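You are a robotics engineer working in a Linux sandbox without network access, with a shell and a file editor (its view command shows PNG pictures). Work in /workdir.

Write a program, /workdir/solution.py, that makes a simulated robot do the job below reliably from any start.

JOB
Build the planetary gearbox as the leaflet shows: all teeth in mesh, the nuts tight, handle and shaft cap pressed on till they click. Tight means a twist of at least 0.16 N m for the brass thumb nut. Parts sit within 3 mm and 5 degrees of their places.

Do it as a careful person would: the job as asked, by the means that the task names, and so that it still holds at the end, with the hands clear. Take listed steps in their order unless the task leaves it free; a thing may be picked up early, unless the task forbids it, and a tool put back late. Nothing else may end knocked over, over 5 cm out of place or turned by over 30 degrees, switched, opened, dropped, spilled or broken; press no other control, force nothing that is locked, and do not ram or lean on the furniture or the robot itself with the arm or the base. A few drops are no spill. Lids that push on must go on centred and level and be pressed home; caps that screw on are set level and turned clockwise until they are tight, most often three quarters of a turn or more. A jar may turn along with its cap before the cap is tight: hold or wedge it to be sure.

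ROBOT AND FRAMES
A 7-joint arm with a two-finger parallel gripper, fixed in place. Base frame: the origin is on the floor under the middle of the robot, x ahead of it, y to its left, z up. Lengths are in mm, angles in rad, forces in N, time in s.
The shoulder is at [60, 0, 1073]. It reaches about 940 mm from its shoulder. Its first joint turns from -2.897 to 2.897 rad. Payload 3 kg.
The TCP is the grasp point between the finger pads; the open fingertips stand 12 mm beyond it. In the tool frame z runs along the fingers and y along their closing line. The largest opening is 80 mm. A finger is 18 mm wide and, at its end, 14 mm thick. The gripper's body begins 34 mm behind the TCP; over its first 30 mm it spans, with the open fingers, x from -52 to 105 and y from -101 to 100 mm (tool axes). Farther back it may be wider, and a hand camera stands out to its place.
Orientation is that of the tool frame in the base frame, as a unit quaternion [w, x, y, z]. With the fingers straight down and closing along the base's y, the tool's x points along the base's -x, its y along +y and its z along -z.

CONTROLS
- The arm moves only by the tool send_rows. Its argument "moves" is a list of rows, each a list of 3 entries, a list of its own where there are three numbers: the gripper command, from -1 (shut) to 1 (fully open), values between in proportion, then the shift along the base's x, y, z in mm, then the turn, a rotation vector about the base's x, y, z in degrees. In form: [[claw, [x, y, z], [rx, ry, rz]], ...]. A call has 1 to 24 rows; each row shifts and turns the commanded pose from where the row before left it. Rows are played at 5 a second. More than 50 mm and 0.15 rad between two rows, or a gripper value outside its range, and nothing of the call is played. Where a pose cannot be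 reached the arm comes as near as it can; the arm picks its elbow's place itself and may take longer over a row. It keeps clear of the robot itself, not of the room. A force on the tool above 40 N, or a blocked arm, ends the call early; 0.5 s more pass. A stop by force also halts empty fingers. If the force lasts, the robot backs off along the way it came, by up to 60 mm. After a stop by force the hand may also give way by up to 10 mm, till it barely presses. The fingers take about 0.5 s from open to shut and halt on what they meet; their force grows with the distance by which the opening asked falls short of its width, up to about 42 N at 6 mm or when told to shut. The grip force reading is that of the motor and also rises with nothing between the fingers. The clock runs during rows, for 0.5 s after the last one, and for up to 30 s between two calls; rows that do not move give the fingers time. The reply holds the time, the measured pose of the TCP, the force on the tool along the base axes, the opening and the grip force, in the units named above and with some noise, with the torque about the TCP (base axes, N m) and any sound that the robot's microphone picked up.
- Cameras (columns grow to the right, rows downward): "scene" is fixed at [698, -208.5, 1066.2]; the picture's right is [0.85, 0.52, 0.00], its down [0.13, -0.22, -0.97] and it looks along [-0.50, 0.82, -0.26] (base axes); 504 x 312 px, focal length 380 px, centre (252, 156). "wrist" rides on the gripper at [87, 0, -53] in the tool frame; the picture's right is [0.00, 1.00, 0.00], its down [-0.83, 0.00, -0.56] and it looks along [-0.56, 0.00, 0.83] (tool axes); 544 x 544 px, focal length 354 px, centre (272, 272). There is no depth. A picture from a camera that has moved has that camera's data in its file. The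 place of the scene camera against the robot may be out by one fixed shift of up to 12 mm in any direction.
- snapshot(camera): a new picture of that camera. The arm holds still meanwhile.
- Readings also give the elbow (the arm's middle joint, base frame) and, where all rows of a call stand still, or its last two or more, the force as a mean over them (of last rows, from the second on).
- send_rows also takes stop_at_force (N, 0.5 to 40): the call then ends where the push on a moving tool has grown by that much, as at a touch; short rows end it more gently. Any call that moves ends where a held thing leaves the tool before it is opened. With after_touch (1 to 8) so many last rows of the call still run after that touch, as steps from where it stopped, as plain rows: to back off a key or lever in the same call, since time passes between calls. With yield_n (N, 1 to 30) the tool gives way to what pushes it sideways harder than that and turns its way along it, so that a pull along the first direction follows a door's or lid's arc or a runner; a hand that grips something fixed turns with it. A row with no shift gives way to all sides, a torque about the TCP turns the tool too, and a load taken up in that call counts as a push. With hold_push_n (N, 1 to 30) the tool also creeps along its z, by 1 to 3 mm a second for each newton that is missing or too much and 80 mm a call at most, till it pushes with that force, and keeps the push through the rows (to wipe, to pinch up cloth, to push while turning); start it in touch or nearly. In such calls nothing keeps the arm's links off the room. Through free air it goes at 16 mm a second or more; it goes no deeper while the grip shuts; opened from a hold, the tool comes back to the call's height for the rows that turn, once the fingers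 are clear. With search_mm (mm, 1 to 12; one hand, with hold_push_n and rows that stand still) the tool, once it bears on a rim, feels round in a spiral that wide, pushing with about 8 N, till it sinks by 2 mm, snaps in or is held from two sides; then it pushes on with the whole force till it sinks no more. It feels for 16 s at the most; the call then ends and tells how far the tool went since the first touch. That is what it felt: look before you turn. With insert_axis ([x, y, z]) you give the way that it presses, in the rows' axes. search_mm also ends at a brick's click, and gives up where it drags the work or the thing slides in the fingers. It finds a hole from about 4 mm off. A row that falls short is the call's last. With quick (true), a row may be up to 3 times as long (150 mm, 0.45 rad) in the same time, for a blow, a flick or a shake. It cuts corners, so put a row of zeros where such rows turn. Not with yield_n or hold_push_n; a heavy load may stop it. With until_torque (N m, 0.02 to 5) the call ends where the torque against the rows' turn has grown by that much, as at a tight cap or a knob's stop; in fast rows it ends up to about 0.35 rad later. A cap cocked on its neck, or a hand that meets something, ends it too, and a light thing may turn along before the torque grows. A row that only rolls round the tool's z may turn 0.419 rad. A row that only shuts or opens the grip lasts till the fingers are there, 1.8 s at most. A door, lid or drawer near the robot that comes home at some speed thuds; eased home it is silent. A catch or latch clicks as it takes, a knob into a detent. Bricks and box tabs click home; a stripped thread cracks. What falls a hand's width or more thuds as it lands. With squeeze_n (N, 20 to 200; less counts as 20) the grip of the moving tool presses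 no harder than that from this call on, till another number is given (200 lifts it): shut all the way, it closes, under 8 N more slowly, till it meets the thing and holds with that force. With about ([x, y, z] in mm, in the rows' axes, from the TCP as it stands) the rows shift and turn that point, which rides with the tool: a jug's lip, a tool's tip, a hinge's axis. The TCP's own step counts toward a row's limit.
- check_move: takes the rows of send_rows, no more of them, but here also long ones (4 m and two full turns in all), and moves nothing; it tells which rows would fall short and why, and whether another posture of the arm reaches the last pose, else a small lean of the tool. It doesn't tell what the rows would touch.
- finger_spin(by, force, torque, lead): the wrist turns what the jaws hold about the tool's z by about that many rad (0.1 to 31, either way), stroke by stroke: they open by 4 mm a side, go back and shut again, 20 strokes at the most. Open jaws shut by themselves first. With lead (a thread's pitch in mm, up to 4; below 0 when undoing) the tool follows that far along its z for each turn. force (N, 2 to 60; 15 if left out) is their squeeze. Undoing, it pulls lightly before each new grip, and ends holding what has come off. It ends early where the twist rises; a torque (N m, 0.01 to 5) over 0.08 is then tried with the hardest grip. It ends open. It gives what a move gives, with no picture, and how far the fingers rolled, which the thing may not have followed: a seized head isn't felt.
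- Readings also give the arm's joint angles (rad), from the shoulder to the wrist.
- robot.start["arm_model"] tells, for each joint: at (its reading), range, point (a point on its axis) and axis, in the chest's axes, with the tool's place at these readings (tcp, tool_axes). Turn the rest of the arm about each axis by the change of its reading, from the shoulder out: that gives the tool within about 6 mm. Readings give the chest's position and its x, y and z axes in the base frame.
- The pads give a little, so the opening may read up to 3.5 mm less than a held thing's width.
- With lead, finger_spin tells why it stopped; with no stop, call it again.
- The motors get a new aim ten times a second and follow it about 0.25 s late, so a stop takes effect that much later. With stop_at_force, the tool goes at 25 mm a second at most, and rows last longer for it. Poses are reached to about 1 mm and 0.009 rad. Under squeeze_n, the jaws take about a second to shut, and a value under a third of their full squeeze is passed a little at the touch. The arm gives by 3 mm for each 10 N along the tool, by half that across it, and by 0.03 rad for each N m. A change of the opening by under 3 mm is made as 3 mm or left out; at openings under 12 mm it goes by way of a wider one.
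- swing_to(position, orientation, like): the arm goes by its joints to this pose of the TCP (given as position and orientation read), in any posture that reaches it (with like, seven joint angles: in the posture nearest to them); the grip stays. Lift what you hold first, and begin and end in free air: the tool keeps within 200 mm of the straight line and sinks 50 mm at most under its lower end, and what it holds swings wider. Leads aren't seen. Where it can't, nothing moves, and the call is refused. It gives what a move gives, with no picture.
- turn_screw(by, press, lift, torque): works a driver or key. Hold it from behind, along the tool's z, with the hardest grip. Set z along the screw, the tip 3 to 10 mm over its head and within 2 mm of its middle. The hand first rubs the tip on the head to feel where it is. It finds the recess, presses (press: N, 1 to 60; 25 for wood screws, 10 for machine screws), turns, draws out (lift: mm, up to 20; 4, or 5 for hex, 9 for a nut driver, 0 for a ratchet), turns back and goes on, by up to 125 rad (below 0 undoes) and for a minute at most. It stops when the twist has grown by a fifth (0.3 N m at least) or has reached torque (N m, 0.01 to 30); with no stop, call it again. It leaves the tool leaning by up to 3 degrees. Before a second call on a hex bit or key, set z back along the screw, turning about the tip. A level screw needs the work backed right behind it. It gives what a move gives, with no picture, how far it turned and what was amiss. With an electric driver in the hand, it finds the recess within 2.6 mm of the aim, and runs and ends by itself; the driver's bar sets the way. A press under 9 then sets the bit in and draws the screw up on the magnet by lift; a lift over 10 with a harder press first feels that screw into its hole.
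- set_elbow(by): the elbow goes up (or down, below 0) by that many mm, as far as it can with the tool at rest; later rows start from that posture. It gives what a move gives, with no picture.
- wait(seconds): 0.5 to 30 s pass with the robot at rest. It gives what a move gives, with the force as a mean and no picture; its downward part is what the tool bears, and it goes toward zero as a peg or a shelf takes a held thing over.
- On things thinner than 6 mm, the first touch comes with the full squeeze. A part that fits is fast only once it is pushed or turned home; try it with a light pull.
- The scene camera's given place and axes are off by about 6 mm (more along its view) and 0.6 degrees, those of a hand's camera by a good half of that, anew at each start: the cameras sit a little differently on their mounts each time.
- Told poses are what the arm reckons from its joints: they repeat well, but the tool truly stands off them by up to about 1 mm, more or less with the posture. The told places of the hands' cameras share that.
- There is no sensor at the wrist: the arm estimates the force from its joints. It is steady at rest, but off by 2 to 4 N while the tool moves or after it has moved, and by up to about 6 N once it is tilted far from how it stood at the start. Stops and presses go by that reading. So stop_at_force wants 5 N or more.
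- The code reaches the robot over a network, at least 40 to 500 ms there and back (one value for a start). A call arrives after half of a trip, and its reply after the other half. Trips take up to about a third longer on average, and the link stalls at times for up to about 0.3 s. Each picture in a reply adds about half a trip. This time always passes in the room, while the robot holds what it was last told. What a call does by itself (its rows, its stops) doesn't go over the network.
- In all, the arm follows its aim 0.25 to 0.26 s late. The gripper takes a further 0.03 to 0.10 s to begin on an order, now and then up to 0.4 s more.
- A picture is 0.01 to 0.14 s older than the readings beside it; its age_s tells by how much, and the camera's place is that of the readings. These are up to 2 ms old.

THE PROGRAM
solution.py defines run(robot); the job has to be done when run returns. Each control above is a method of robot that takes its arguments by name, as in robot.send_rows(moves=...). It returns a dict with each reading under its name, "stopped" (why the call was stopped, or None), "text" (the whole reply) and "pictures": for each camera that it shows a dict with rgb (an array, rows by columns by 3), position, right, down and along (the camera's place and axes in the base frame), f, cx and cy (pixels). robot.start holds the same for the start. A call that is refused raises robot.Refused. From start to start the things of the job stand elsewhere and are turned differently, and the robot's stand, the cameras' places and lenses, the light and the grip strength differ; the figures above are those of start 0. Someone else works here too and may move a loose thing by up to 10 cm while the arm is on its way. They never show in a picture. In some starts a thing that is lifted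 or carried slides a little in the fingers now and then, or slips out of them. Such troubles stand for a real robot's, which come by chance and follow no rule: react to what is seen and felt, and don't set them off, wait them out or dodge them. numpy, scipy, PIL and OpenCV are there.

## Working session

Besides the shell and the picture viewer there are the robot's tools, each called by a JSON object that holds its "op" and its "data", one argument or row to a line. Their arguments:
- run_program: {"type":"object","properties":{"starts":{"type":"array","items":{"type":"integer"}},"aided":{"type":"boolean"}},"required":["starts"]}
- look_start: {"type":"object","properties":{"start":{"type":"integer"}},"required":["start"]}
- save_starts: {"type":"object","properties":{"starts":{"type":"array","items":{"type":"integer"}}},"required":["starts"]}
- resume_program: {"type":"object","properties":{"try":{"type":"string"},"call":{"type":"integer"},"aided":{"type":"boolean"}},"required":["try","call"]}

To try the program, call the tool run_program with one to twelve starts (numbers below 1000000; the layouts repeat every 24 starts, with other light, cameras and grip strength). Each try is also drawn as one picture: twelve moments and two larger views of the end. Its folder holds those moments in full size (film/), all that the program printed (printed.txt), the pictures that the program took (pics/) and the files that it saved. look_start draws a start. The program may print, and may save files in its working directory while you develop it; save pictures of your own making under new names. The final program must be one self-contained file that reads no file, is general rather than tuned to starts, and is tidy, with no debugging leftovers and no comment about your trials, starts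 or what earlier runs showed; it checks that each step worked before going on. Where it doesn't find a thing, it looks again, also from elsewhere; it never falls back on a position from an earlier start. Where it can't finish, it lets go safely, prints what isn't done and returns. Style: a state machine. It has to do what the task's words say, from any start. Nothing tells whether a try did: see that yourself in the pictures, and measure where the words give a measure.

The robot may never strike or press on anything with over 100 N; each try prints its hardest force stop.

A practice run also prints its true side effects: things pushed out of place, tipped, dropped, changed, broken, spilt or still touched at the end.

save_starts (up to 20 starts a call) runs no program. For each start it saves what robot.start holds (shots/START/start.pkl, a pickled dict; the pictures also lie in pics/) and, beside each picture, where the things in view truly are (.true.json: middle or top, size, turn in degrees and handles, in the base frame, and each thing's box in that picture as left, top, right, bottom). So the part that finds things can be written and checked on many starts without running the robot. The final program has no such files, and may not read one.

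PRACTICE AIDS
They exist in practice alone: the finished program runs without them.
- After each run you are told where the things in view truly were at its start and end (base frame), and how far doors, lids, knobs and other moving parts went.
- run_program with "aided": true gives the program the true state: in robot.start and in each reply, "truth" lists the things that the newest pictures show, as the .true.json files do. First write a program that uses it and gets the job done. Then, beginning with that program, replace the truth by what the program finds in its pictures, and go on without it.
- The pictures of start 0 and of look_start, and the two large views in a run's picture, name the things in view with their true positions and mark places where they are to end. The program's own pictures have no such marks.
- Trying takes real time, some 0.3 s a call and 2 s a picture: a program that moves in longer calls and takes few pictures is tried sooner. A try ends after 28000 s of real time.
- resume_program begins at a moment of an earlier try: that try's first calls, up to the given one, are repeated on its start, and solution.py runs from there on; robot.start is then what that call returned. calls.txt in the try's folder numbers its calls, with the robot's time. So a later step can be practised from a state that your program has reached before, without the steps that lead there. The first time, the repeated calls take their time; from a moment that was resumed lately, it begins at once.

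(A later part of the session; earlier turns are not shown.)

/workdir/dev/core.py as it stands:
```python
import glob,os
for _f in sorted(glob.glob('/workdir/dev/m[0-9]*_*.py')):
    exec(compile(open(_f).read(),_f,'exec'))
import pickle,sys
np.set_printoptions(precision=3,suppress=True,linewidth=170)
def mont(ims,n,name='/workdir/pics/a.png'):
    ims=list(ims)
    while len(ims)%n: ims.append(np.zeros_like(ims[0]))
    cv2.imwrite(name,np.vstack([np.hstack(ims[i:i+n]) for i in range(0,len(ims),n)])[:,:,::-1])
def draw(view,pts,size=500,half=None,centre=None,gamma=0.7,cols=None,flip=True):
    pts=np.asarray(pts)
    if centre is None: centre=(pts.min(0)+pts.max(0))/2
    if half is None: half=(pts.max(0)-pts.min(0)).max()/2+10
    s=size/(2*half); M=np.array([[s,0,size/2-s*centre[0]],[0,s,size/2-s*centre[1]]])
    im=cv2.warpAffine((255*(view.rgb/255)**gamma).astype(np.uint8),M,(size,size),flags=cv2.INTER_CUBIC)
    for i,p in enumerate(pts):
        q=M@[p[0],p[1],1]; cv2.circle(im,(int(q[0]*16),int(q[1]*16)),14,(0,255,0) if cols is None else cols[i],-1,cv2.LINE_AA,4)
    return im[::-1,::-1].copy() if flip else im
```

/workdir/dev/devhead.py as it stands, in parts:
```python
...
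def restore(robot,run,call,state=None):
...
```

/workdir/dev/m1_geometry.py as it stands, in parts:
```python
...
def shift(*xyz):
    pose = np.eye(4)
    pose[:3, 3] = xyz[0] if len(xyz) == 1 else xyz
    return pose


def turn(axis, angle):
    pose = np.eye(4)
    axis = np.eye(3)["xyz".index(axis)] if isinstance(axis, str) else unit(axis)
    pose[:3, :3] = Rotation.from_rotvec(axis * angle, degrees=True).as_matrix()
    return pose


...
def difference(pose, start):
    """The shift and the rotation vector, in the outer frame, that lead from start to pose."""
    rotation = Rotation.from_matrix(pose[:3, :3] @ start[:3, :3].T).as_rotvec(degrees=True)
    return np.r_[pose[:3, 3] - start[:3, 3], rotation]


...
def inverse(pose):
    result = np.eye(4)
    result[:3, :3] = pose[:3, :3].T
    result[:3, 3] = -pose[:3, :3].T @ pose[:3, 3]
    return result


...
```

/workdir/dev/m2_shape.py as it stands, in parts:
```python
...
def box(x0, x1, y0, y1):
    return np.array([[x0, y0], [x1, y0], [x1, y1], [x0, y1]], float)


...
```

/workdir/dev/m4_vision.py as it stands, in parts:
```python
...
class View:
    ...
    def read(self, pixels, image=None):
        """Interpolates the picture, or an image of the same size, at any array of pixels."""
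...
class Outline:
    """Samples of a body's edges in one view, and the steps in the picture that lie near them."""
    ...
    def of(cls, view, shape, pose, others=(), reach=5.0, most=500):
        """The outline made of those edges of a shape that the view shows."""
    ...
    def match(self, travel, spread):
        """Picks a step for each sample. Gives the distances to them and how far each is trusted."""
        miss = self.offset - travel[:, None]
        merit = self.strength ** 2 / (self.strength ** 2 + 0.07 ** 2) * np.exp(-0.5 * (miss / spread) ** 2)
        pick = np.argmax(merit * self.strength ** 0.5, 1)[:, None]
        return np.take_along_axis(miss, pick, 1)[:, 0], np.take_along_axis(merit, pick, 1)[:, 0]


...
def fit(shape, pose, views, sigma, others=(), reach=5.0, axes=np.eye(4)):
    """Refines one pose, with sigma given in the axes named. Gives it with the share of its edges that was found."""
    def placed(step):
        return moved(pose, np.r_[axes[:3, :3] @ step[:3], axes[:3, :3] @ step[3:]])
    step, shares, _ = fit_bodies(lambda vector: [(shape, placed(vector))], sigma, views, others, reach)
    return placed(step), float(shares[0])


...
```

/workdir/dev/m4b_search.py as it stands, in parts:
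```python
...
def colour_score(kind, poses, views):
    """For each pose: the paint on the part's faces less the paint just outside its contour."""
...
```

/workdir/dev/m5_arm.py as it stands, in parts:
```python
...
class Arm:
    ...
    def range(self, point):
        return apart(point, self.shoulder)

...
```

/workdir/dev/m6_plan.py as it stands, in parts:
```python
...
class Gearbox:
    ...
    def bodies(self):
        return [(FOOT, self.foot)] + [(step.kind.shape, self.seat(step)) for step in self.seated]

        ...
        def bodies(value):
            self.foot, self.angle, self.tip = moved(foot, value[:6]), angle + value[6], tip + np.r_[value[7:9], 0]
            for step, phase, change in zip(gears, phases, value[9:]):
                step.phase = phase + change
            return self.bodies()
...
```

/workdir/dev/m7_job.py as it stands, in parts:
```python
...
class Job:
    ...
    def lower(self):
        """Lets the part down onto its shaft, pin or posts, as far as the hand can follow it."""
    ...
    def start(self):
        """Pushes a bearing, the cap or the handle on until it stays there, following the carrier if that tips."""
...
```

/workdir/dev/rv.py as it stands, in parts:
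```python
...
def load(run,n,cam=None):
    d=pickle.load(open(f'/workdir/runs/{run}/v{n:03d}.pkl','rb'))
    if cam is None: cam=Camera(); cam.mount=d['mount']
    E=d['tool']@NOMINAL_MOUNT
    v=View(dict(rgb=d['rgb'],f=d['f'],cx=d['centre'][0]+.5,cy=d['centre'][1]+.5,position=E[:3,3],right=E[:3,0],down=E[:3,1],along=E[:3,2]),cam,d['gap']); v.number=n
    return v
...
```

```bash
cd /workdir; ls runs/021_start5/m*start* runs/021_start3/m*start*; python dev/lg.py 021_start3; python dev/lg.py 021_start3 60 400 | grep "hold_push\|STARTED\|SLID\|=== start\|=== press\|ON SEAT\|HELD\|OFFSET" | cut -c1-150
```

```text
runs/021_start3/m038_start.pkl
runs/021_start3/m047_start.pkl
runs/021_start3/m072_start.pkl
runs/021_start5/m029_start.pkl
runs/021_start5/m036_start.pkl
runs/021_start5/m043_start.pkl
runs/021_start5/m052_start.pkl

   0 t0 None: surve
  34 t48 collar: appro take carry align lower relea retre check
  51 t89 carrier: appro take carry align lower relea retre check
  70 t118 bearing: steer <the carrier does not s>
  80 t136 bearing: appro take !DROP searc <it cannot be found>
  94 t159 bearing: appro take carry align align <its seat keeps moving> carry align align lower start press searc <it cannot be found>
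 132 t222 bearing: appro take carry align align lower start press retre check
 169 t287 bearing: steer <the carrier does not s>
 179 t300 bearing: appro take carry set_d <it cannot be held in a>
 191 t332 bearing: appro take carry align set_d <it cannot be held in a>
 205 t362 bearing: appro <it keeps moving>
 207 t374 bearing: appro take carry !DROP searc <it cannot be found>
 222 t402 bearing: appro take carry !DROP searc <it cannot be found>
 237 t430 bearing: appro take carry align align lower start press retre check
 275 t492 bearing: steer <the carrier does not s>
 284 t504 bearing: appro <it keeps moving>
 286 t514 bearing: withd repor
HELD [-0.22 -0.32 0.14 0.06 0.2 0.01] 0.75
OFFSET [ 0.03 0.43 73. -0.04 0.03 -0.28] drop 6.51
ON SEAT [ 0.37 -0.31 0.26 -0.15 0.29 -0.15] 0.72
HELD [-0.41 -0.07 0.42 -0.23 1.05 0. ] 0.48
OFFSET [-0.71 1.3 67.57 1.28 1.66 -0.01] drop 0.35
HELD [-0.06 0.06 -0.02 -0.16 0.41 0. ] 0.49
OFFSET [ -3.6 -0.03 24.13 -0.68 -0.99 -150. ] drop 0.0
HELD [-0.08 -0.12 0.3 -0.05 -1.94 0. ] 0.37
SLID [-2.41 0.01 1.76 0.29 -3.47 -0. ] 0.43
OFFSET [-3.38 1.57 64.95 1.86 2.2 -0.05] drop 0.0
HELD [-0.33 -0.02 0.2 0.01 -0.22 0. ] 0.37
SLID [-2.18 -0.02 1.4 0.47 -1.34 0. ] 0.39
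OFFSET [-1.85 0.87 22.62 1.08 1.33 -0.02] drop 0.0
===== start bearing 194.9 call 115
{'hold_push_n': 10, } t199.7 p[467.1, 628.1, 789.2] F[-3.2, 0.6, 9.4] gap20.5 q7 -1.14 
{'hold_push_n': 14, } t201.6 p[467.3, 628.0, 788.9] F[-3.4, 1.1, 14.2] gap20.7 q7 -1.13 
{'hold_push_n': 17, } t203.4 p[469.0, 626.9, 786.3] F[-1.7, -0.3, 14.2] gap20.8 q7 -1.14 
{'hold_push_n': 4, } t205.6 p[468.1, 625.9, 786.0] F[0.4, -0.6, 4.6] gap20.7 q7 -1.13 
HELD [-0.17 0.09 0.26 -0.1 0.35 -0. ] 0.29
SLID [ 1.51 0.03 -4.8 0.05 -22.31 -0.01] 0.49
STARTED ((1.92), (14.99), 22.30)
===== press bearing 208.3 call 124
ON SEAT [ 0.01 -0.13 -1.37 -0.59 -0.42 0. ] 0.11
HELD [-1.28 -0.45 0.39 -0.19 0.24 0. ] 0.44
OFFSET [ 0.24 0.65 66.26 0.45 0.06 0. ] drop 0.0
HELD [-0.06 0.03 -0.1 -0.15 0.76 -0. ] 0.48
OFFSET [ 0.3 -0.47 24.72 0.46 0.78 -0. ] drop 0.0
===== start bearing 252.9 call 147
{'hold_push_n': 10, } t258.1 p[462.1, 631.9, 787.1] F[-2.5, 3.7, 9.7] gap20.9 q7 1.31 
{'hold_push_n': 14, } t259.9 p[462.3, 632.2, 786.8] F[-3.2, 4.3, 12.7] gap20.9 q7 1.31 
{'hold_push_n': 17, } t261.8 p[464.2, 630.3, 782.4] F[-1.3, -0.2, 11.0] gap20.7 q7 1.31 
{'hold_push_n': 4, } t264.0 p[463.8, 630.0, 782.4] F[-1.7, -1.8, 5.6] gap20.7 q7 1.31 
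HELD [-0.41 0.02 -0.11 0.04 -2.9 -0. ] 0.25
SLID [ -1.59 -0.14 -1.19 0.47 -16.82 -0.08] 0.45
STARTED ((2.22), (13.36), 16.71)
===== press bearing 267.3 call 156
ON SEAT [-0.55 1.93 13.2 -3.13 -5.23 0. ] 0.51
{'hold_push_n': 23, } t277.2 p[466.1, 629.7, 782.7] F[-2.8, 2.3, 16.9] gap11.7 q7 1.30 
{'hold_push_n': 30, } t280.2 p[466.5, 629.1, 777.3] F[-5.4, 5.4, 28.5] gap11.7 q7 1.32 
{'hold_push_n': 4, } t282.4 p[464.8, 628.0, 777.7] F[-2.6, 0.5, 2.4] gap11.7 q7 1.32 
ON SEAT [ 0.14 -0.18 -0.51 0.12 1.17 -0. ] 0.63
HELD [ 0.39 1.07 0.05 0.16 0.28 -0. ] 0.17
SLID [11.66 0.06 -9.46 0.3 42.87 0.11] 0.29
HELD [ 0.06 -0.12 0.33 0.91 -0.9 0. ] 0.47
OFFSET [-0.02 1.12 67.42 0.63 -1.33 -0.01] drop 0.0
HELD [-0.04 0. -0.22 -0.55 0.48 0. ] 0.51
OFFSET [-0.08 -0.32 24.76 -0.23 0.8 0. ] drop 0.0
===== start bearing 459.2 call 253
{'hold_push_n': 10, } t464.1 p[477.3, 558.6, 785.1] F[-1.6, -3.1, 8.7] gap20.9 q7 -0.32 
{'hold_push_n': 14, } t465.9 p[477.4, 558.7, 784.6] F[-1.3, -5.3, 14.6] gap20.9 q7 -0.32 
{'hold_push_n': 17, } t467.8 p[477.7, 558.9, 783.1] F[-1.8, -3.6, 14.7] gap20.9 q7 -0.32 
{'hold_push_n': 4, } t470.0 p[476.7, 559.0, 782.7] F[1.1, 2.5, 4.6] gap20.9 q7 -0.32 
HELD [ 0.45 -0.2 0.03 -0.01 -1.2 -0. ] 0.37
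SLID [-3.11 0.14 2.29 0.06 -3.1 -0. ] 0.39
STARTED ((0.36), (11.74), 1.03)
===== press bearing 472.9 call 262
ON SEAT [ 0.29 -0.64 14.13 -1.99 0.23 0. ] 0.49
{'hold_push_n': 23, } t482.5 p[479.4, 556.6, 780.7] F[-0.2, -5.1, 19.0] gap12.0 q7 -0.47 
{'hold_push_n': 30, } t485.5 p[479.7, 557.3, 776.1] F[-2.3, -5.3, 29.0] gap12.0 q7 -0.46 
{'hold_push_n': 4, } t487.7 p[477.8, 554.6, 776.1] F[-1.3, -0.7, 3.6] gap12.1 q7 -0.46 
ON SEAT [-0.54 -0.02 -0.84 0.28 0.29 -0. ] 0.48
```

```bash
cd /workdir; python dev/rv.py 021_start5 28 29 36 42 43 44 -n; cp pics/a.png pics/b.png; python dev/rv.py 021_start3 37 38 46 47 71 72 -n
```

```text
(no output)
```

View /workdir/pics/b.png

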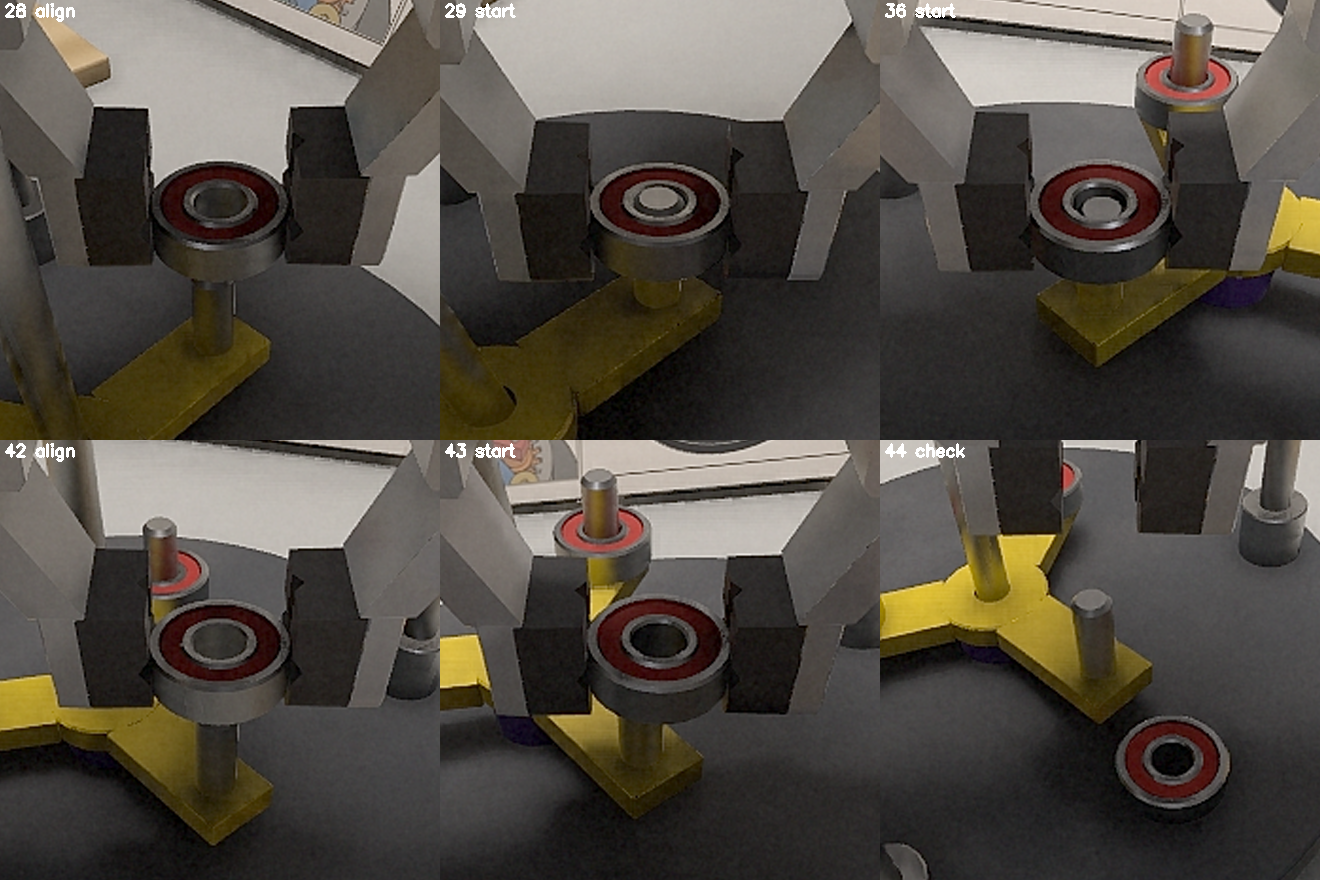

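View /workdir/pics/a.png

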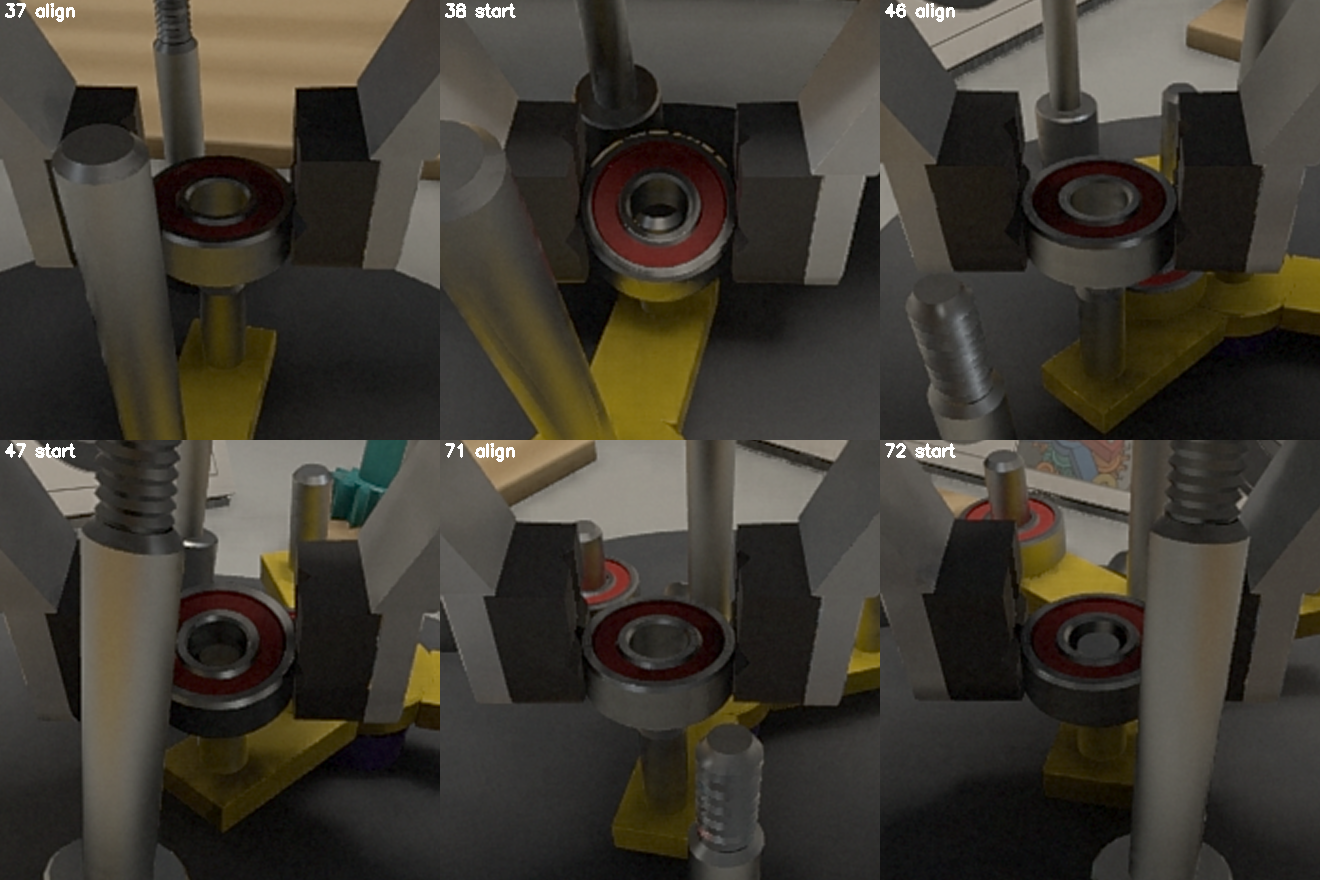

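```bash
cd /workdir; ls runs/021_start5/m0[2-4]*; python dev/rv.py 021_start5 25 26 32 33 39 40; grep -i "bearing" runs/021_start5/printed.txt | head; ls shots/5/pics; python - <<'E'
import json
for k in (3,5):
    d=json.load(open(f'/workdir/shots/{k}/pics/000_scene.true.json'))
    for t in (d if isinstance(d,list) else d.get('things',d)):
        if 'bearing' in str(t).lower() or 'foot' in str(t).lower() or 'stand' in str(t).lower(): print(k,t)
E
```

```text
runs/021_start5/m020_check.pkl
runs/021_start5/m021_hover.pkl
runs/021_start5/m022_down.pkl
runs/021_start5/m023_align.pkl
runs/021_start5/m024_check.pkl
runs/021_start5/m025_hover.pkl
runs/021_start5/m026_down.pkl
runs/021_start5/m027_align.pkl
runs/021_start5/m028_align.pkl
runs/021_start5/m029_start.pkl
runs/021_start5/m030_check.pkl
runs/021_start5/m031_check.pkl
runs/021_start5/m032_hover.pkl
runs/021_start5/m033_down.pkl
runs/021_start5/m034_align.pkl
runs/021_start5/m035_align.pkl
runs/021_start5/m036_start.pkl
runs/021_start5/m037_check.pkl
runs/021_start5/m038_check.pkl
runs/021_start5/m039_hover.pkl
runs/021_start5/m040_down.pkl
runs/021_start5/m041_align.pkl
runs/021_start5/m042_align.pkl
runs/021_start5/m043_start.pkl
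runs/021_start5/m044_check.pkl
runs/021_start5/m048_hover.pkl
runs/021_start5/m049_down.pkl
000_scene.json
000_scene.png
000_scene.true.json
000_wrist.json
000_wrist.png
000_wrist.true.json
3 {'name': 'gearbox foot', 'centre': [491.0, 598.0, 783.0], 'size': [176.0, 176.0, 86.0], 'yaw': 53.0, 'tilt': 0, 'foot_top_z': [740.0, 826.0], 'box': [277, 151, 350, 203]}
3 {'name': 'thrust collar', 'centre': [248.0, 583.0, 752.0], 'size': [22.0, 21.0, 8.0], 'yaw': 166.0, 'tilt': 0, 'foot_top_z': [748.0, 756.0], 'box': [217, 168, 225, 174]}
3 {'name': 'planet carrier', 'centre': [368.0, 705.0, 760.0], 'size': [84.0, 73.0, 24.0], 'yaw': 122.0, 'tilt': 0, 'foot_top_z': [748.0, 772.0], 'box': [264, 151, 293, 169]}
3 {'name': 'ring gear', 'centre': [256.0, 844.0, 755.0], 'size': [150.0, 151.0, 14.0], 'yaw': 145.0, 'tilt': 0, 'foot_top_z': [748.0, 762.0], 'box': [239, 130, 288, 149]}
3 {'name': 'planet bearing', 'centre': [158.0, 780.0, 755.0], 'size': [22.0, 22.0, 7.0], 'yaw': -45.0, 'tilt': 0, 'foot_top_z': [752.0, 759.0]}
3 {'name': 'planet gear', 'centre': [91.0, 747.0, 760.0], 'size': [41.0, 41.0, 24.0], 'yaw': -19.0, 'tilt': 0, 'foot_top_z': [748.0, 771.0], 'box': [192, 137, 205, 148]}
3 {'name': 'planet bearing', 'centre': [197.0, 741.0, 755.0], 'size': [22.0, 22.0, 7.0], 'yaw': -45.0, 'tilt': 0, 'foot_top_z': [752.0, 759.0]}
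3 {'name': 'planet gear', 'centre': [168.0, 677.0, 760.0], 'size': [41.0, 41.0, 24.0], 'yaw': -45.0, 'tilt': 0, 'foot_top_z': [748.0, 771.0], 'box': [203, 148, 217, 159]}
3 {'name': 'planet bearing', 'centre': [235.0, 702.0, 755.0], 'size': [22.0, 22.0, 7.0], 'yaw': -45.0, 'tilt': 0, 'foot_top_z': [752.0, 759.0], 'box': [231, 152, 239, 157]}
3 {'name': 'planet gear', 'centre': [221.0, 624.0, 760.0], 'size': [41.0, 41.0, 24.0], 'yaw': -45.0, 'tilt': 0, 'foot_top_z': [748.0, 771.0], 'box': [211, 156, 226, 168]}
3 {'name': 'sun gear', 'centre': [675.0, 543.0, 773.0], 'size': [41.0, 41.0, 50.0], 'yaw': 140.0, 'tilt': 0, 'foot_top_z': [748.0, 797.0], 'box': [380, 186, 400, 212]}
3 {'name': 'gearbox bridge', 'centre': [731.0, 402.0, 758.0], 'size': [150.0, 133.0, 8.0], 'yaw': -41.0, 'tilt': 0, 'foot_top_z': [754.0, 762.0], 'box': [361, 228, 441, 274]}
3 {'name': 'spacer sleeve', 'centre': [552.0, 335.0, 755.0], 'size': [16.0, 16.0, 14.0], 'yaw': -135.0, 'tilt': 0, 'foot_top_z': [748.0, 762.0], 'box': [305, 236, 314, 247]}
3 {'name': 'spacer sleeve', 'centre': [591.0, 459.0, 755.0], 'size': [16.0, 16.0, 14.0], 'yaw': 74.0, 'tilt': 0, 'foot_top_z': [748.0, 762.0], 'box': [340, 210, 348, 220]}
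3 {'name': 'spacer sleeve', 'centre': [497.0, 394.0, 755.0], 'size': [16.0, 16.0, 14.0], 'yaw': 125.0, 'tilt': 0, 'foot_top_z': [748.0, 762.0], 'box': [287, 216, 295, 226]}
3 {'name': 'gearbox crank', 'centre': [668.0, 287.0, 760.0], 'size': [98.0, 29.0, 24.0], 'yaw': -41.0, 'tilt': 0, 'foot_top_z': [748.0, 772.0], 'box': [347, 251, 395, 291]}
5 {'name': 'gearbox foot', 'centre': [399.0, 561.0, 783.0], 'size': [176.0, 176.0, 86.0], 'yaw': 144.0, 'tilt': 0, 'foot_top_z': [740.0, 826.0], 'box': [256, 146, 324, 198]}
5 {'name': 'thrust collar', 'centre': [210.0, 695.0, 752.0], 'size': [22.0, 21.0, 8.0], 'yaw': -39.0, 'tilt': 0, 'foot_top_z': [748.0, 756.0]}
5 {'name': 'planet carrier', 'centre': [280.0, 732.0, 766.0], 'size': [84.0, 73.0, 24.0], 'yaw': 135.0, 'tilt': 0, 'foot_top_z': [754.0, 778.0], 'box': [249, 140, 276, 156]}
5 {'name': 'ring gear', 'centre': [168.0, 800.0, 755.0], 'size': [150.0, 151.0, 14.0], 'yaw': -45.0, 'tilt': 0, 'foot_top_z': [748.0, 762.0], 'box': [215, 131, 258, 150]}
5 {'name': 'planet gear', 'centre': [-23.0, 759.0, 752.0], 'size': [41.0, 41.0, 24.0], 'yaw': 148.0, 'tilt': 0, 'foot_top_z': [740.0, 763.0], 'box': [175, 133, 188, 142]}
5 {'name': 'planet bearing', 'centre': [91.0, 706.0, 755.0], 'size': [22.0, 22.0, 7.0], 'yaw': -45.0, 'tilt': 0, 'foot_top_z': [752.0, 759.0]}
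5 {'name': 'planet gear', 'centre': [62.0, 642.0, 760.0], 'size': [41.0, 41.0, 24.0], 'yaw': -45.0, 'tilt': 0, 'foot_top_z': [748.0, 771.0], 'box': [181, 145, 195, 156]}
5 {'name': 'planet bearing', 'centre': [130.0, 667.0, 755.0], 'size': [22.0, 22.0, 7.0], 'yaw': -45.0, 'tilt': 0, 'foot_top_z': [752.0, 759.0]}
5 {'name': 'planet gear', 'centre': [96.0, 581.0, 760.0], 'size': [41.0, 41.0, 24.0], 'yaw': 87.0, 'tilt': 0, 'foot_top_z': [748.0, 771.0], 'box': [181, 154, 196, 165]}
5 {'name': 'sun gear', 'centre': [576.0, 486.0, 773.0], 'size': [41.0, 41.0, 50.0], 'yaw': 151.0, 'tilt': 0, 'foot_top_z': [748.0, 797.0], 'box': [348, 183, 368, 208]}
5 {'name': 'gearbox bridge', 'centre': [616.0, 362.0, 758.0], 'size': [150.0, 133.0, 8.0], 'yaw': -45.0, 'tilt': 0, 'foot_top_z': [754.0, 762.0], 'box': [327, 220, 403, 266]}
5 {'name': 'spacer sleeve', 'centre': [436.0, 416.0, 755.0], 'size': [16.0, 16.0, 14.0], 'yaw': 137.0, 'tilt': 0, 'foot_top_z': [748.0, 762.0], 'box': [288, 202, 295, 211]}
5 {'name': 'spacer sleeve', 'centre': [474.0, 208.0, 755.0], 'size': [16.0, 16.0, 14.0], 'yaw': -87.0, 'tilt': 0, 'foot_top_z': [748.0, 762.0], 'box': [282, 263, 292, 275]}
5 {'name': 'spacer sleeve', 'centre': [512.0, 400.0, 755.0], 'size': [16.0, 16.0, 14.0], 'yaw': 77.0, 'tilt': 0, 'foot_top_z': [748.0, 762.0], 'box': [321, 211, 329, 220]}
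5 {'name': 'gearbox crank', 'centre': [545.0, 252.0, 760.0], 'size': [98.0, 29.0, 24.0], 'yaw': -45.0, 'tilt': 0, 'foot_top_z': [748.0, 772.0], 'box': [312, 243, 355, 283]}
5 {'name': 'brass thumb nut', 'centre': [475.0, 265.0, 754.0], 'size': [24.0, 24.0, 13.0], 'yaw': -52.0, 'tilt': 0, 'foot_top_z': [748.0, 761.0], 'box': [288, 243, 301, 255]}
```

View /workdir/pics/a.png

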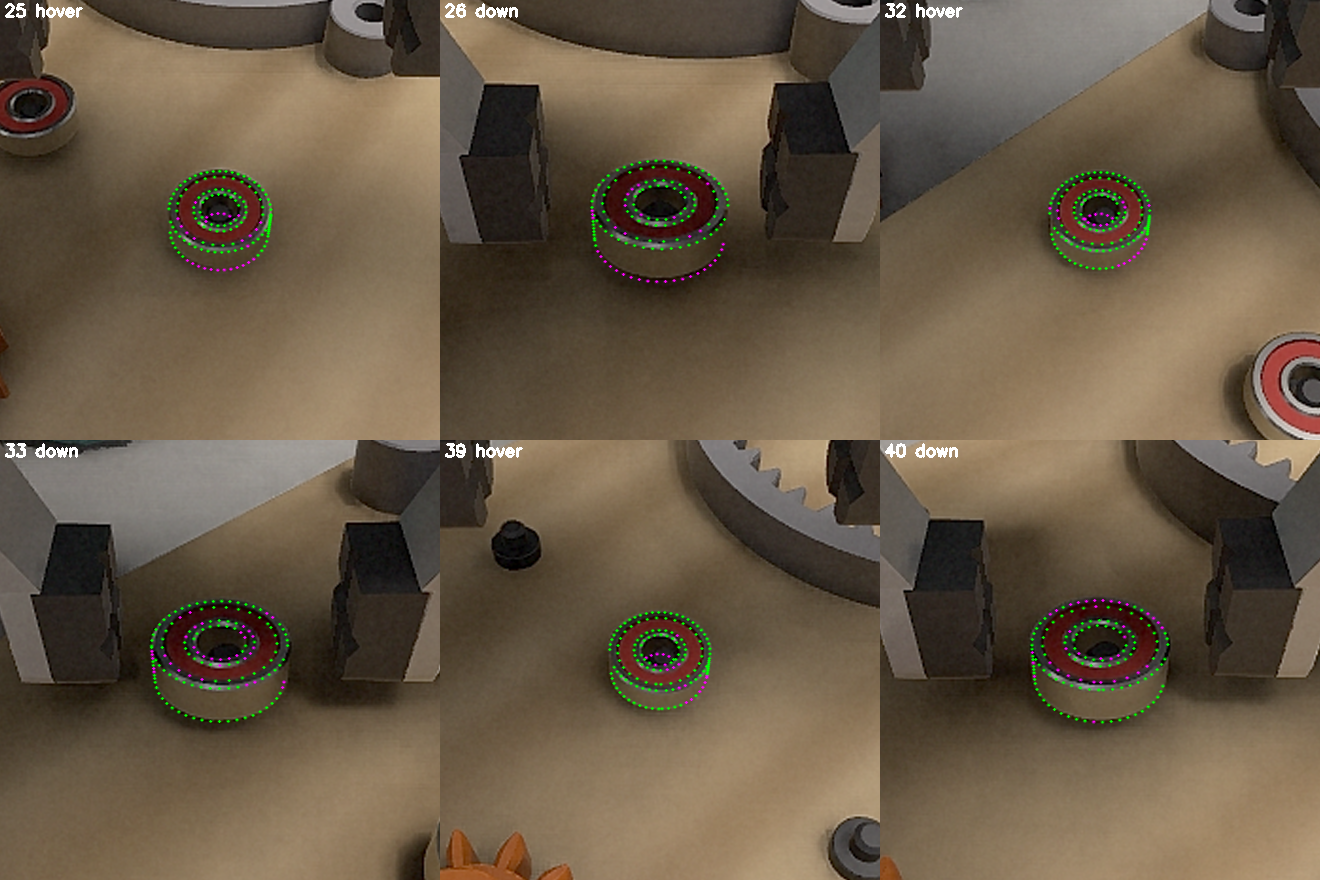

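```bash
cd /workdir; python dev/lg.py 021_start3 80 94 -v | cut -c1-170 | head -30; echo ...; python dev/lg.py 021_start3 179 237 -v | cut -c1-170 | grep -v "^ seen"
```

```text
===== choose bearing 135.7 call 80
PLAN bearing ((7.9), array([752.78, 79.5 , 764.13, 1.68, 0.09, 0.29]))
PLAN bearing ((8.4), array([783.7 , 82.79, 764.64, 2.09, 0.35, -7.86]))
PLAN bearing ((7.8), array([723.64, 75.9 , 762.33, 0.33, -0.07, 0.1 ]))
===== approach bearing 135.7 call 80
{} t144.3 p[237.6, 703.2, 809.3] F[-1.7, 0.7, -0.4] gap56.4 q7 0.23 
VIEW 27
RESIGHT [-0.9 -0.43 -0.45 0.22 0.03 0. ] 0.48 [0.87]
{} t145.4 p[234.9, 701.5, 794.7] F[-2.0, 0.5, 1.3] gap35.4 q7 0.23 
{'stop_at_force': 8} t147.4 p[235.2, 701.3, 766.2] F[0.3, 1.2, 0.9] gap35.4 q7 0.23 
VIEW 28
DOWN [-0.98 -1.72 1.22 0.18 -0.07 0. ] 0.42
{'stop_at_force': 8} t148.7 p[235.7, 700.4, 763.3] F[-1.0, -0.2, -1.3] gap35.4 q7 0.25 
===== take bearing 148.7 call 86
{} t149.7 p[235.7, 700.3, 763.3] F[-0.9, -0.2, -1.1] gap21.1 q7 0.25 
{} t151.0 p[235.1, 700.0, 778.2] F[-1.8, -1.2, 1.1] gap0.0 q7 0.25 stopped in row 4: the held thing left the tool; the commanded pose is now the measured one
DROPPED
===== search bearing 151.0 call 88
SETBACK it cannot be found
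{} t153.5 p[228.3, 670.7, 889.4] F[-1.5, 0.6, 1.8] gap80.0 q7 1.03 
VIEW 29
{} t157.1 p[225.5, 661.4, 930.5] F[-0.9, 0.5, 2.1] gap80.0 q7 -0.41 
VIEW 30
{} t159.3 p[208.5, 594.1, 890.3] F[-0.8, 0.3, 1.6] gap80.0 q7 0.19 
VIEW 31
 seen bearing [235.1 702. 759.03] 0.70 (array([236.05, 701.65, 751.23]), 0, np.True_)
DETECT bearing [(array([236.05, 701.65, 751.23]), 0)]
...
===== choose bearing 300.2 call 179
PLAN bearing ((84.8), array([783.7 , 82.79, 764.64, 2.09, 0.35, -7.86]))
PLAN bearing None
===== approach bearing 300.2 call 179
{} t316.6 p[159.0, 776.7, 812.7] F[0.2, 0.2, 2.2] gap55.5 q7 0.16 
VIEW 52
RESIGHT [-0.5 2.94 -3.37 -0.19 -0.09 0. ] 0.52 [0.83]
{} t318.2 p[158.1, 780.0, 793.5] F[-1.3, 0.9, 2.0] gap35.5 q7 0.15 
{'stop_at_force': 8} t320.2 p[157.7, 780.7, 766.1] F[0.2, 1.0, 3.0] gap35.5 q7 0.15 
VIEW 53
DOWN [-0.69 0.11 -1.11 0.79 -0.24 -0. ] 0.40
{'stop_at_force': 8} t321.4 p[157.6, 777.7, 763.4] F[0.3, 0.3, 1.9] gap35.5 q7 0.16 
===== take bearing 321.4 call 185
{} t322.4 p[157.6, 777.8, 763.5] F[0.3, 0.2, 1.8] gap20.5 q7 0.16 
{} t324.6 p[157.5, 777.7, 776.5] F[-1.0, -1.4, 1.2] gap20.5 q7 0.16 
===== carry bearing 324.6 call 187
===== set_down bearing 324.6 call 187
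SETBACK it cannot be held in a way that fits
{} t327.8 p[288.3, 703.1, 773.3] F[-1.5, -0.7, 2.6] gap20.5 q7 0.23 
{'stop_at_force': 6} t329.8 p[286.7, 703.5, 760.1] F[-1.9, 1.6, 2.7] gap20.7 q7 0.24 
{} t330.9 p[286.6, 703.7, 760.1] F[-1.6, 2.4, 3.9] gap34.6 q7 0.23 
{} t332.5 p[286.2, 703.4, 804.4] F[-0.4, 0.3, 1.6] gap34.7 q7 0.22 
===== choose bearing 332.5 call 191
PLAN bearing None
PLAN bearing ((6.3), array([740.84, 72.18, 759.03, 0.02, 0. , -0. ]))
===== approach bearing 332.5 call 191
{} t343.0 p[288.0, 704.4, 806.4] F[-0.3, 1.3, 3.7] gap55.6 q7 0.18 
VIEW 54
RESIGHT [ 3.72 -1.1 -1.09 0.14 -0.07 -0. ] 0.50 [0.91]
{} t344.2 p[289.6, 704.4, 789.6] F[-0.2, 0.8, 1.9] gap34.7 q7 0.17 
{'stop_at_force': 8} t346.2 p[290.3, 704.3, 763.5] F[0.1, 0.4, 2.8] gap34.7 q7 0.18 
VIEW 55
DOWN [ 3.39 -1.51 -0.44 0.42 -0.29 0. ] 0.44
{'stop_at_force': 8} t347.5 p[290.7, 704.3, 759.3] F[-1.7, -0.6, 3.3] gap34.6 q7 0.19 
===== take bearing 347.5 call 197
{} t348.5 p[290.5, 704.5, 759.3] F[-1.2, 0.1, 4.3] gap20.7 q7 0.19 
{} t349.9 p[290.3, 703.8, 771.8] F[-0.3, 0.9, 1.0] gap20.7 q7 0.19 
===== carry bearing 349.9 call 199
{} t353.2 p[475.8, 563.8, 844.9] F[-1.5, 0.6, 1.5] gap20.7 q7 -0.56 
===== align bearing 353.2 call 200
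VIEW 56
BOX True [-0.13 -0.17 -0.27 0.03 0.03 -0.08 0.03 0.26 -0.12] [0.65 0. 0.67 0.46] angle 106.6 tip [ 0.19 -0.5 0. ]
HELD [ 0.39 1.07 0.05 0.16 0.28 -0. ] 0.17
SLID [11.66 0.06 -9.46 0.3 42.87 0.11] 0.29
===== set_down bearing 353.2 call 201
SETBACK it cannot be held in a way that fits
{} t357.9 p[544.2, 426.1, 774.6] F[-1.3, 0.0, 2.6] gap20.7 q7 0.30 
{'stop_at_force': 6} t359.9 p[542.7, 425.3, 762.7] F[-1.1, -0.3, 3.2] gap20.7 q7 0.30 
{} t360.9 p[542.5, 425.1, 761.6] F[-1.2, -0.6, 3.0] gap34.7 q7 0.30 
{} t362.5 p[542.6, 425.3, 807.0] F[-1.6, -0.3, 0.5] gap34.7 q7 0.29 
===== choose bearing 362.5 call 205
PLAN bearing None
PLAN bearing ((10.9), array([633.93, 41.08, 759.03, 30.39, 0. , 0. ]))
===== approach bearing 362.5 call 205
{} t373.7 p[538.0, 416.4, 806.7] F[-0.8, 1.7, 0.4] gap55.6 q7 -0.31 
VIEW 57
RESIGHT [ 3.49 2.4 2.26 0.04 -0.03 0. ] 0.15 [-0.08]
SETBACK it keeps moving
===== choose bearing 373.7 call 207
PLAN bearing None
PLAN bearing ((6.6), array([647.79, 41.4 , 758.33, -10.11, -0.14, 0.08]))
===== approach bearing 373.7 call 207
{} t385.7 p[546.4, 428.5, 806.0] F[0.3, 0.3, 1.5] gap55.6 q7 0.31 
VIEW 58
RESIGHT [-0.33 -0.69 0.63 0.18 -0. 0. ] 0.51 [0.9]
{} t386.8 p[545.6, 427.7, 791.6] F[-1.0, 1.3, 1.5] gap34.7 q7 0.31 
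{'stop_at_force': 8} t388.8 p[546.1, 427.7, 763.9] F[0.3, -0.1, 0.5] gap34.7 q7 0.34 
VIEW 59
DOWN [-0.57 -0.83 1.24 -0.19 0.59 -0. ] 0.49
{'stop_at_force': 8} t390.1 p[544.5, 427.2, 759.5] F[0.4, 0.4, 2.8] gap34.7 q7 0.33 
===== take bearing 390.1 call 213
{} t391.1 p[544.6, 427.3, 759.5] F[-0.7, 0.6, 1.4] gap21.1 q7 0.34 
{} t392.5 p[544.7, 427.4, 773.8] F[-0.6, 1.2, 1.2] gap21.1 q7 0.34 
===== carry bearing 392.5 call 215
{} t393.9 p[538.9, 442.4, 816.7] F[0.0, -0.4, 0.0] gap0.0 q7 0.23 stopped in row 4: the held thing left the tool; the commanded pose is now the measured one
DROPPED
===== search bearing 393.9 call 216
SETBACK it cannot be found
{} t396.2 p[517.5, 421.9, 890.6] F[0.5, 0.0, 0.6] gap79.6 q7 0.93 
VIEW 60
{} t399.9 p[509.5, 416.2, 930.7] F[-0.1, 0.1, 1.2] gap79.6 q7 -0.46 
VIEW 61
{} t402.1 p[457.9, 367.9, 890.1] F[-2.2, 0.8, 0.2] gap79.6 q7 0.09 
VIEW 62
BOX True [-0.01 0.89 0.21 0.02 0.01 0.08 0.04 -0.1 0.24] [0.79 0.02 0.7 0.48] angle 106.7 tip [ 0.09 -0.26 0. ]
DETECT bearing [(array([545.82, 428.56, 747.29]), 0)]
===== choose bearing 402.1 call 222
PLAN bearing None
PLAN bearing ((6.6), array([647.99, 41.41, 759.29, -10.41, 0.01, 0.43]))
===== approach bearing 402.1 call 222
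{} t413.6 p[545.6, 429.6, 807.5] F[0.3, 0.7, 0.2] gap55.5 q7 0.31 
VIEW 63
RESIGHT [-0.3 -0.25 -0.43 0.3 -0.31 -0. ] 0.52 [0.93]
{} t415.1 p[545.2, 427.1, 791.2] F[-0.8, 0.5, 0.4] gap35.5 q7 0.30 
{'stop_at_force': 8} t417.2 p[546.0, 428.8, 763.7] F[0.0, 0.6, 1.3] gap35.5 q7 0.33 
VIEW 64
DOWN [-0.6 -0.33 0.14 0.08 0.22 -0. ] 0.48
{'stop_at_force': 8} t418.4 p[545.0, 428.4, 759.5] F[-0.7, 1.3, 1.8] gap35.5 q7 0.31 
===== take bearing 418.4 call 228
{} t419.4 p[545.0, 428.3, 759.6] F[-0.7, 1.2, 2.0] gap21.1 q7 0.31 
{} t420.8 p[545.0, 428.8, 773.1] F[-0.7, 0.4, 2.2] gap21.1 q7 0.31 
===== carry bearing 420.8 call 230
{} t421.8 p[545.0, 428.6, 779.1] F[-1.8, 0.3, 1.9] gap0.0 q7 0.31 stopped in row 1: the held thing left the tool; the commanded pose is now the measured one
DROPPED
===== search bearing 421.8 call 231
SETBACK it cannot be found
{} t424.1 p[522.6, 409.1, 890.1] F[-1.2, 0.4, 1.8] gap80.0 q7 0.92 
VIEW 65
{} t427.7 p[514.7, 402.2, 930.4] F[-0.5, 1.9, 1.6] gap80.0 q7 -0.47 
VIEW 66
{} t429.9 p[462.9, 355.9, 890.8] F[-0.7, 0.8, 1.6] gap80.0 q7 0.07 
VIEW 67
BOX True [ 0.1 -0.16 0.16 0.01 -0.01 -0. -0.14 -0.1 -0.05] [0.77 0.03 0.7 0.46] angle 106.5 tip [-0.01 -0.31 0. ]
DETECT bearing [(array([545.65, 429.07, 747.1 ]), 0)]
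```

```bash
cd /workdir; python dev/rv.py 021_start3 55 56 57 -n -w; cp pics/a.png pics/b.png; grep -h "left the tool" runs/006_start0/printed.txt runs/0{08,09,10,11,12,13,14,15,16,17,18,19,20}*/log.txt | cut -c1-220 | head -20; ls start0/pics runs/003_start0 | head -40
```

```text
send_rows {} t75.9 p[332.4, 597.8, 826.0] F[-1.6, 0.6, 0.2] T[-0.03, -0.12, -0.07] gap0.0 q7 0.09 stopped in row 6: the held thing left the tool; the commanded pose is now the measured one
send_rows {} t138.3 p[362.7, 690.6, 857.2] F[-0.9, 0.1, 1.1] T[0.08, -0.03, -0.09] gap0.0 q7 -1.35 stopped in row 5: the held thing left the tool; the commanded pose is now the measured one
send_rows {} t239.9 p[287.2, 631.8, 813.9] F[-0.9, -0.1, 1.0] T[0.01, -0.03, -0.12] gap0.0 q7 0.20 stopped in row 12: the held thing left the tool; the commanded pose is now the measured one
runs/003_start0:
calls.txt
film
film.png
pics
printed.txt
snap001.pkl
snap002.pkl
snap003.pkl
snap004.pkl
snap005.pkl
snap006.pkl
snap007.pkl
snap008.pkl
snap009.pkl
snap010.pkl
snap011.pkl
snap012.pkl
snap013.pkl
snap014.pkl
snap015.pkl
snap016.pkl
snap017.pkl
snap018.pkl
snap019.pkl
snap020.pkl
snap021.pkl
snap022.pkl
snap023.pkl
snap024.pkl
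snap025.pkl
snap026.pkl
snap027.pkl
snap028.pkl
snap029.pkl
snap030.pkl
snap031.pkl
snap032.pkl
snap033.pkl
snap034.pkl
```

View /workdir/pics/b.png

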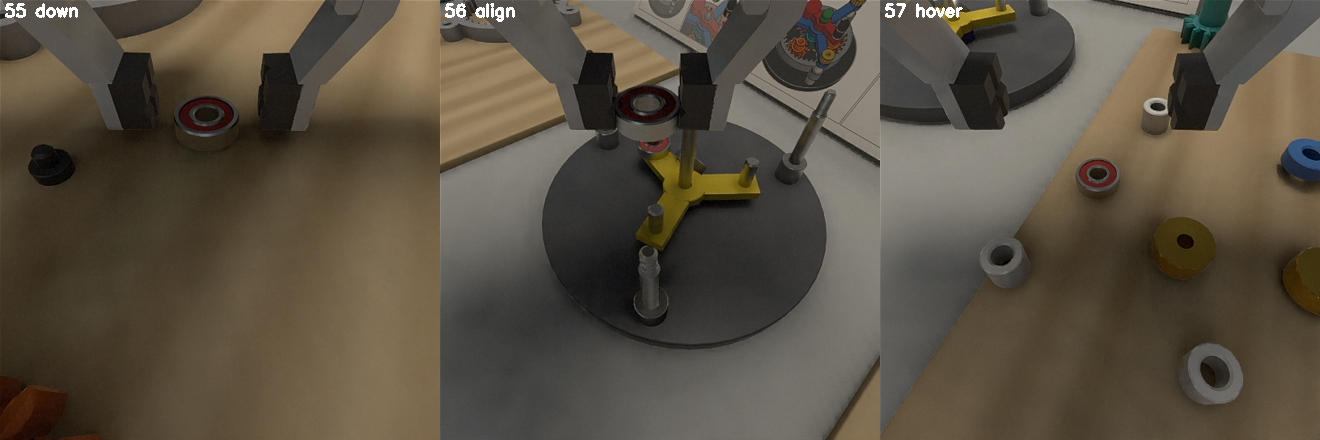

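```bash
cd /workdir; cat > dev/ck.py <<'E'
"""helpers: load a checkpoint offline"""
exec(open('/workdir/dev/rv.py').read().split("if __name__")[0])
exec(open('/workdir/dev/devhead.py').read())
def note(*a):
    if VERB[0]: print(*a)
VERB=[0]
def mark(*a): pass
class _R:
    class Refused(Exception): pass
def ck(run,call,state=None):
    job,_=restore(_R(),run,call,state); return job
E
cat > dev/t17.py <<'E'
exec(open('/workdir/dev/ck.py').read())
job=ck('021_start3',200,'align'); v=load('021_start3',56,job.arm.camera)
kind=job.part.kind; others=job.box.bodies()
print(job.held[:3,3])
res=[]
for x in range(-8,9,2):
  for z in (-4,-2,0,2):
    for a in (-10,0,10):
      p=v.tool@shift(x,0,z)@shift(job.held[:3,3])@turn('y',a)@shift(-job.held[:3,3])@job.held
      c=colour_score(kind,p[None],[v])[0]
      if c>0.45:
        q,s=fit(kind.shape,p,[v],[3,.7,3,2,6,.01],others,3,v.tool)
        res.append((s,colour_score(kind,q[None],[v])[0],difference(inverse(v.tool)@q,job.held),q))
res.sort(key=lambda r:-r[0])
for r in res[:12]: print(round(r[0],2),round(r[1],2),r[2])
q=res[0][3]; o=Outline.of(v,kind.shape,q,others,3); m,t=o.match(0*o.start[:,0],.8)
mont([draw(v,o.start,600,half=60,cols=[(0,255,0) if a>.25 else (255,0,255) for a in t]),draw(v,[[-99,-99]],600,half=60,centre=(o.start.min(0)+o.start.max(0))/2)],2)
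E
python dev/t17.py
```

```text
[ 0.82 -3.64 12.71]Traceback (most recent call last):
  File "/workdir/dev/t17.py", line 16, in <module>
    q=res[0][3]; o=Outline.of(v,kind.shape,q,others,3); m,t=o.match(0*o.start[:,0],.8)
      ~~~^^^
IndexError: list index out of range
```

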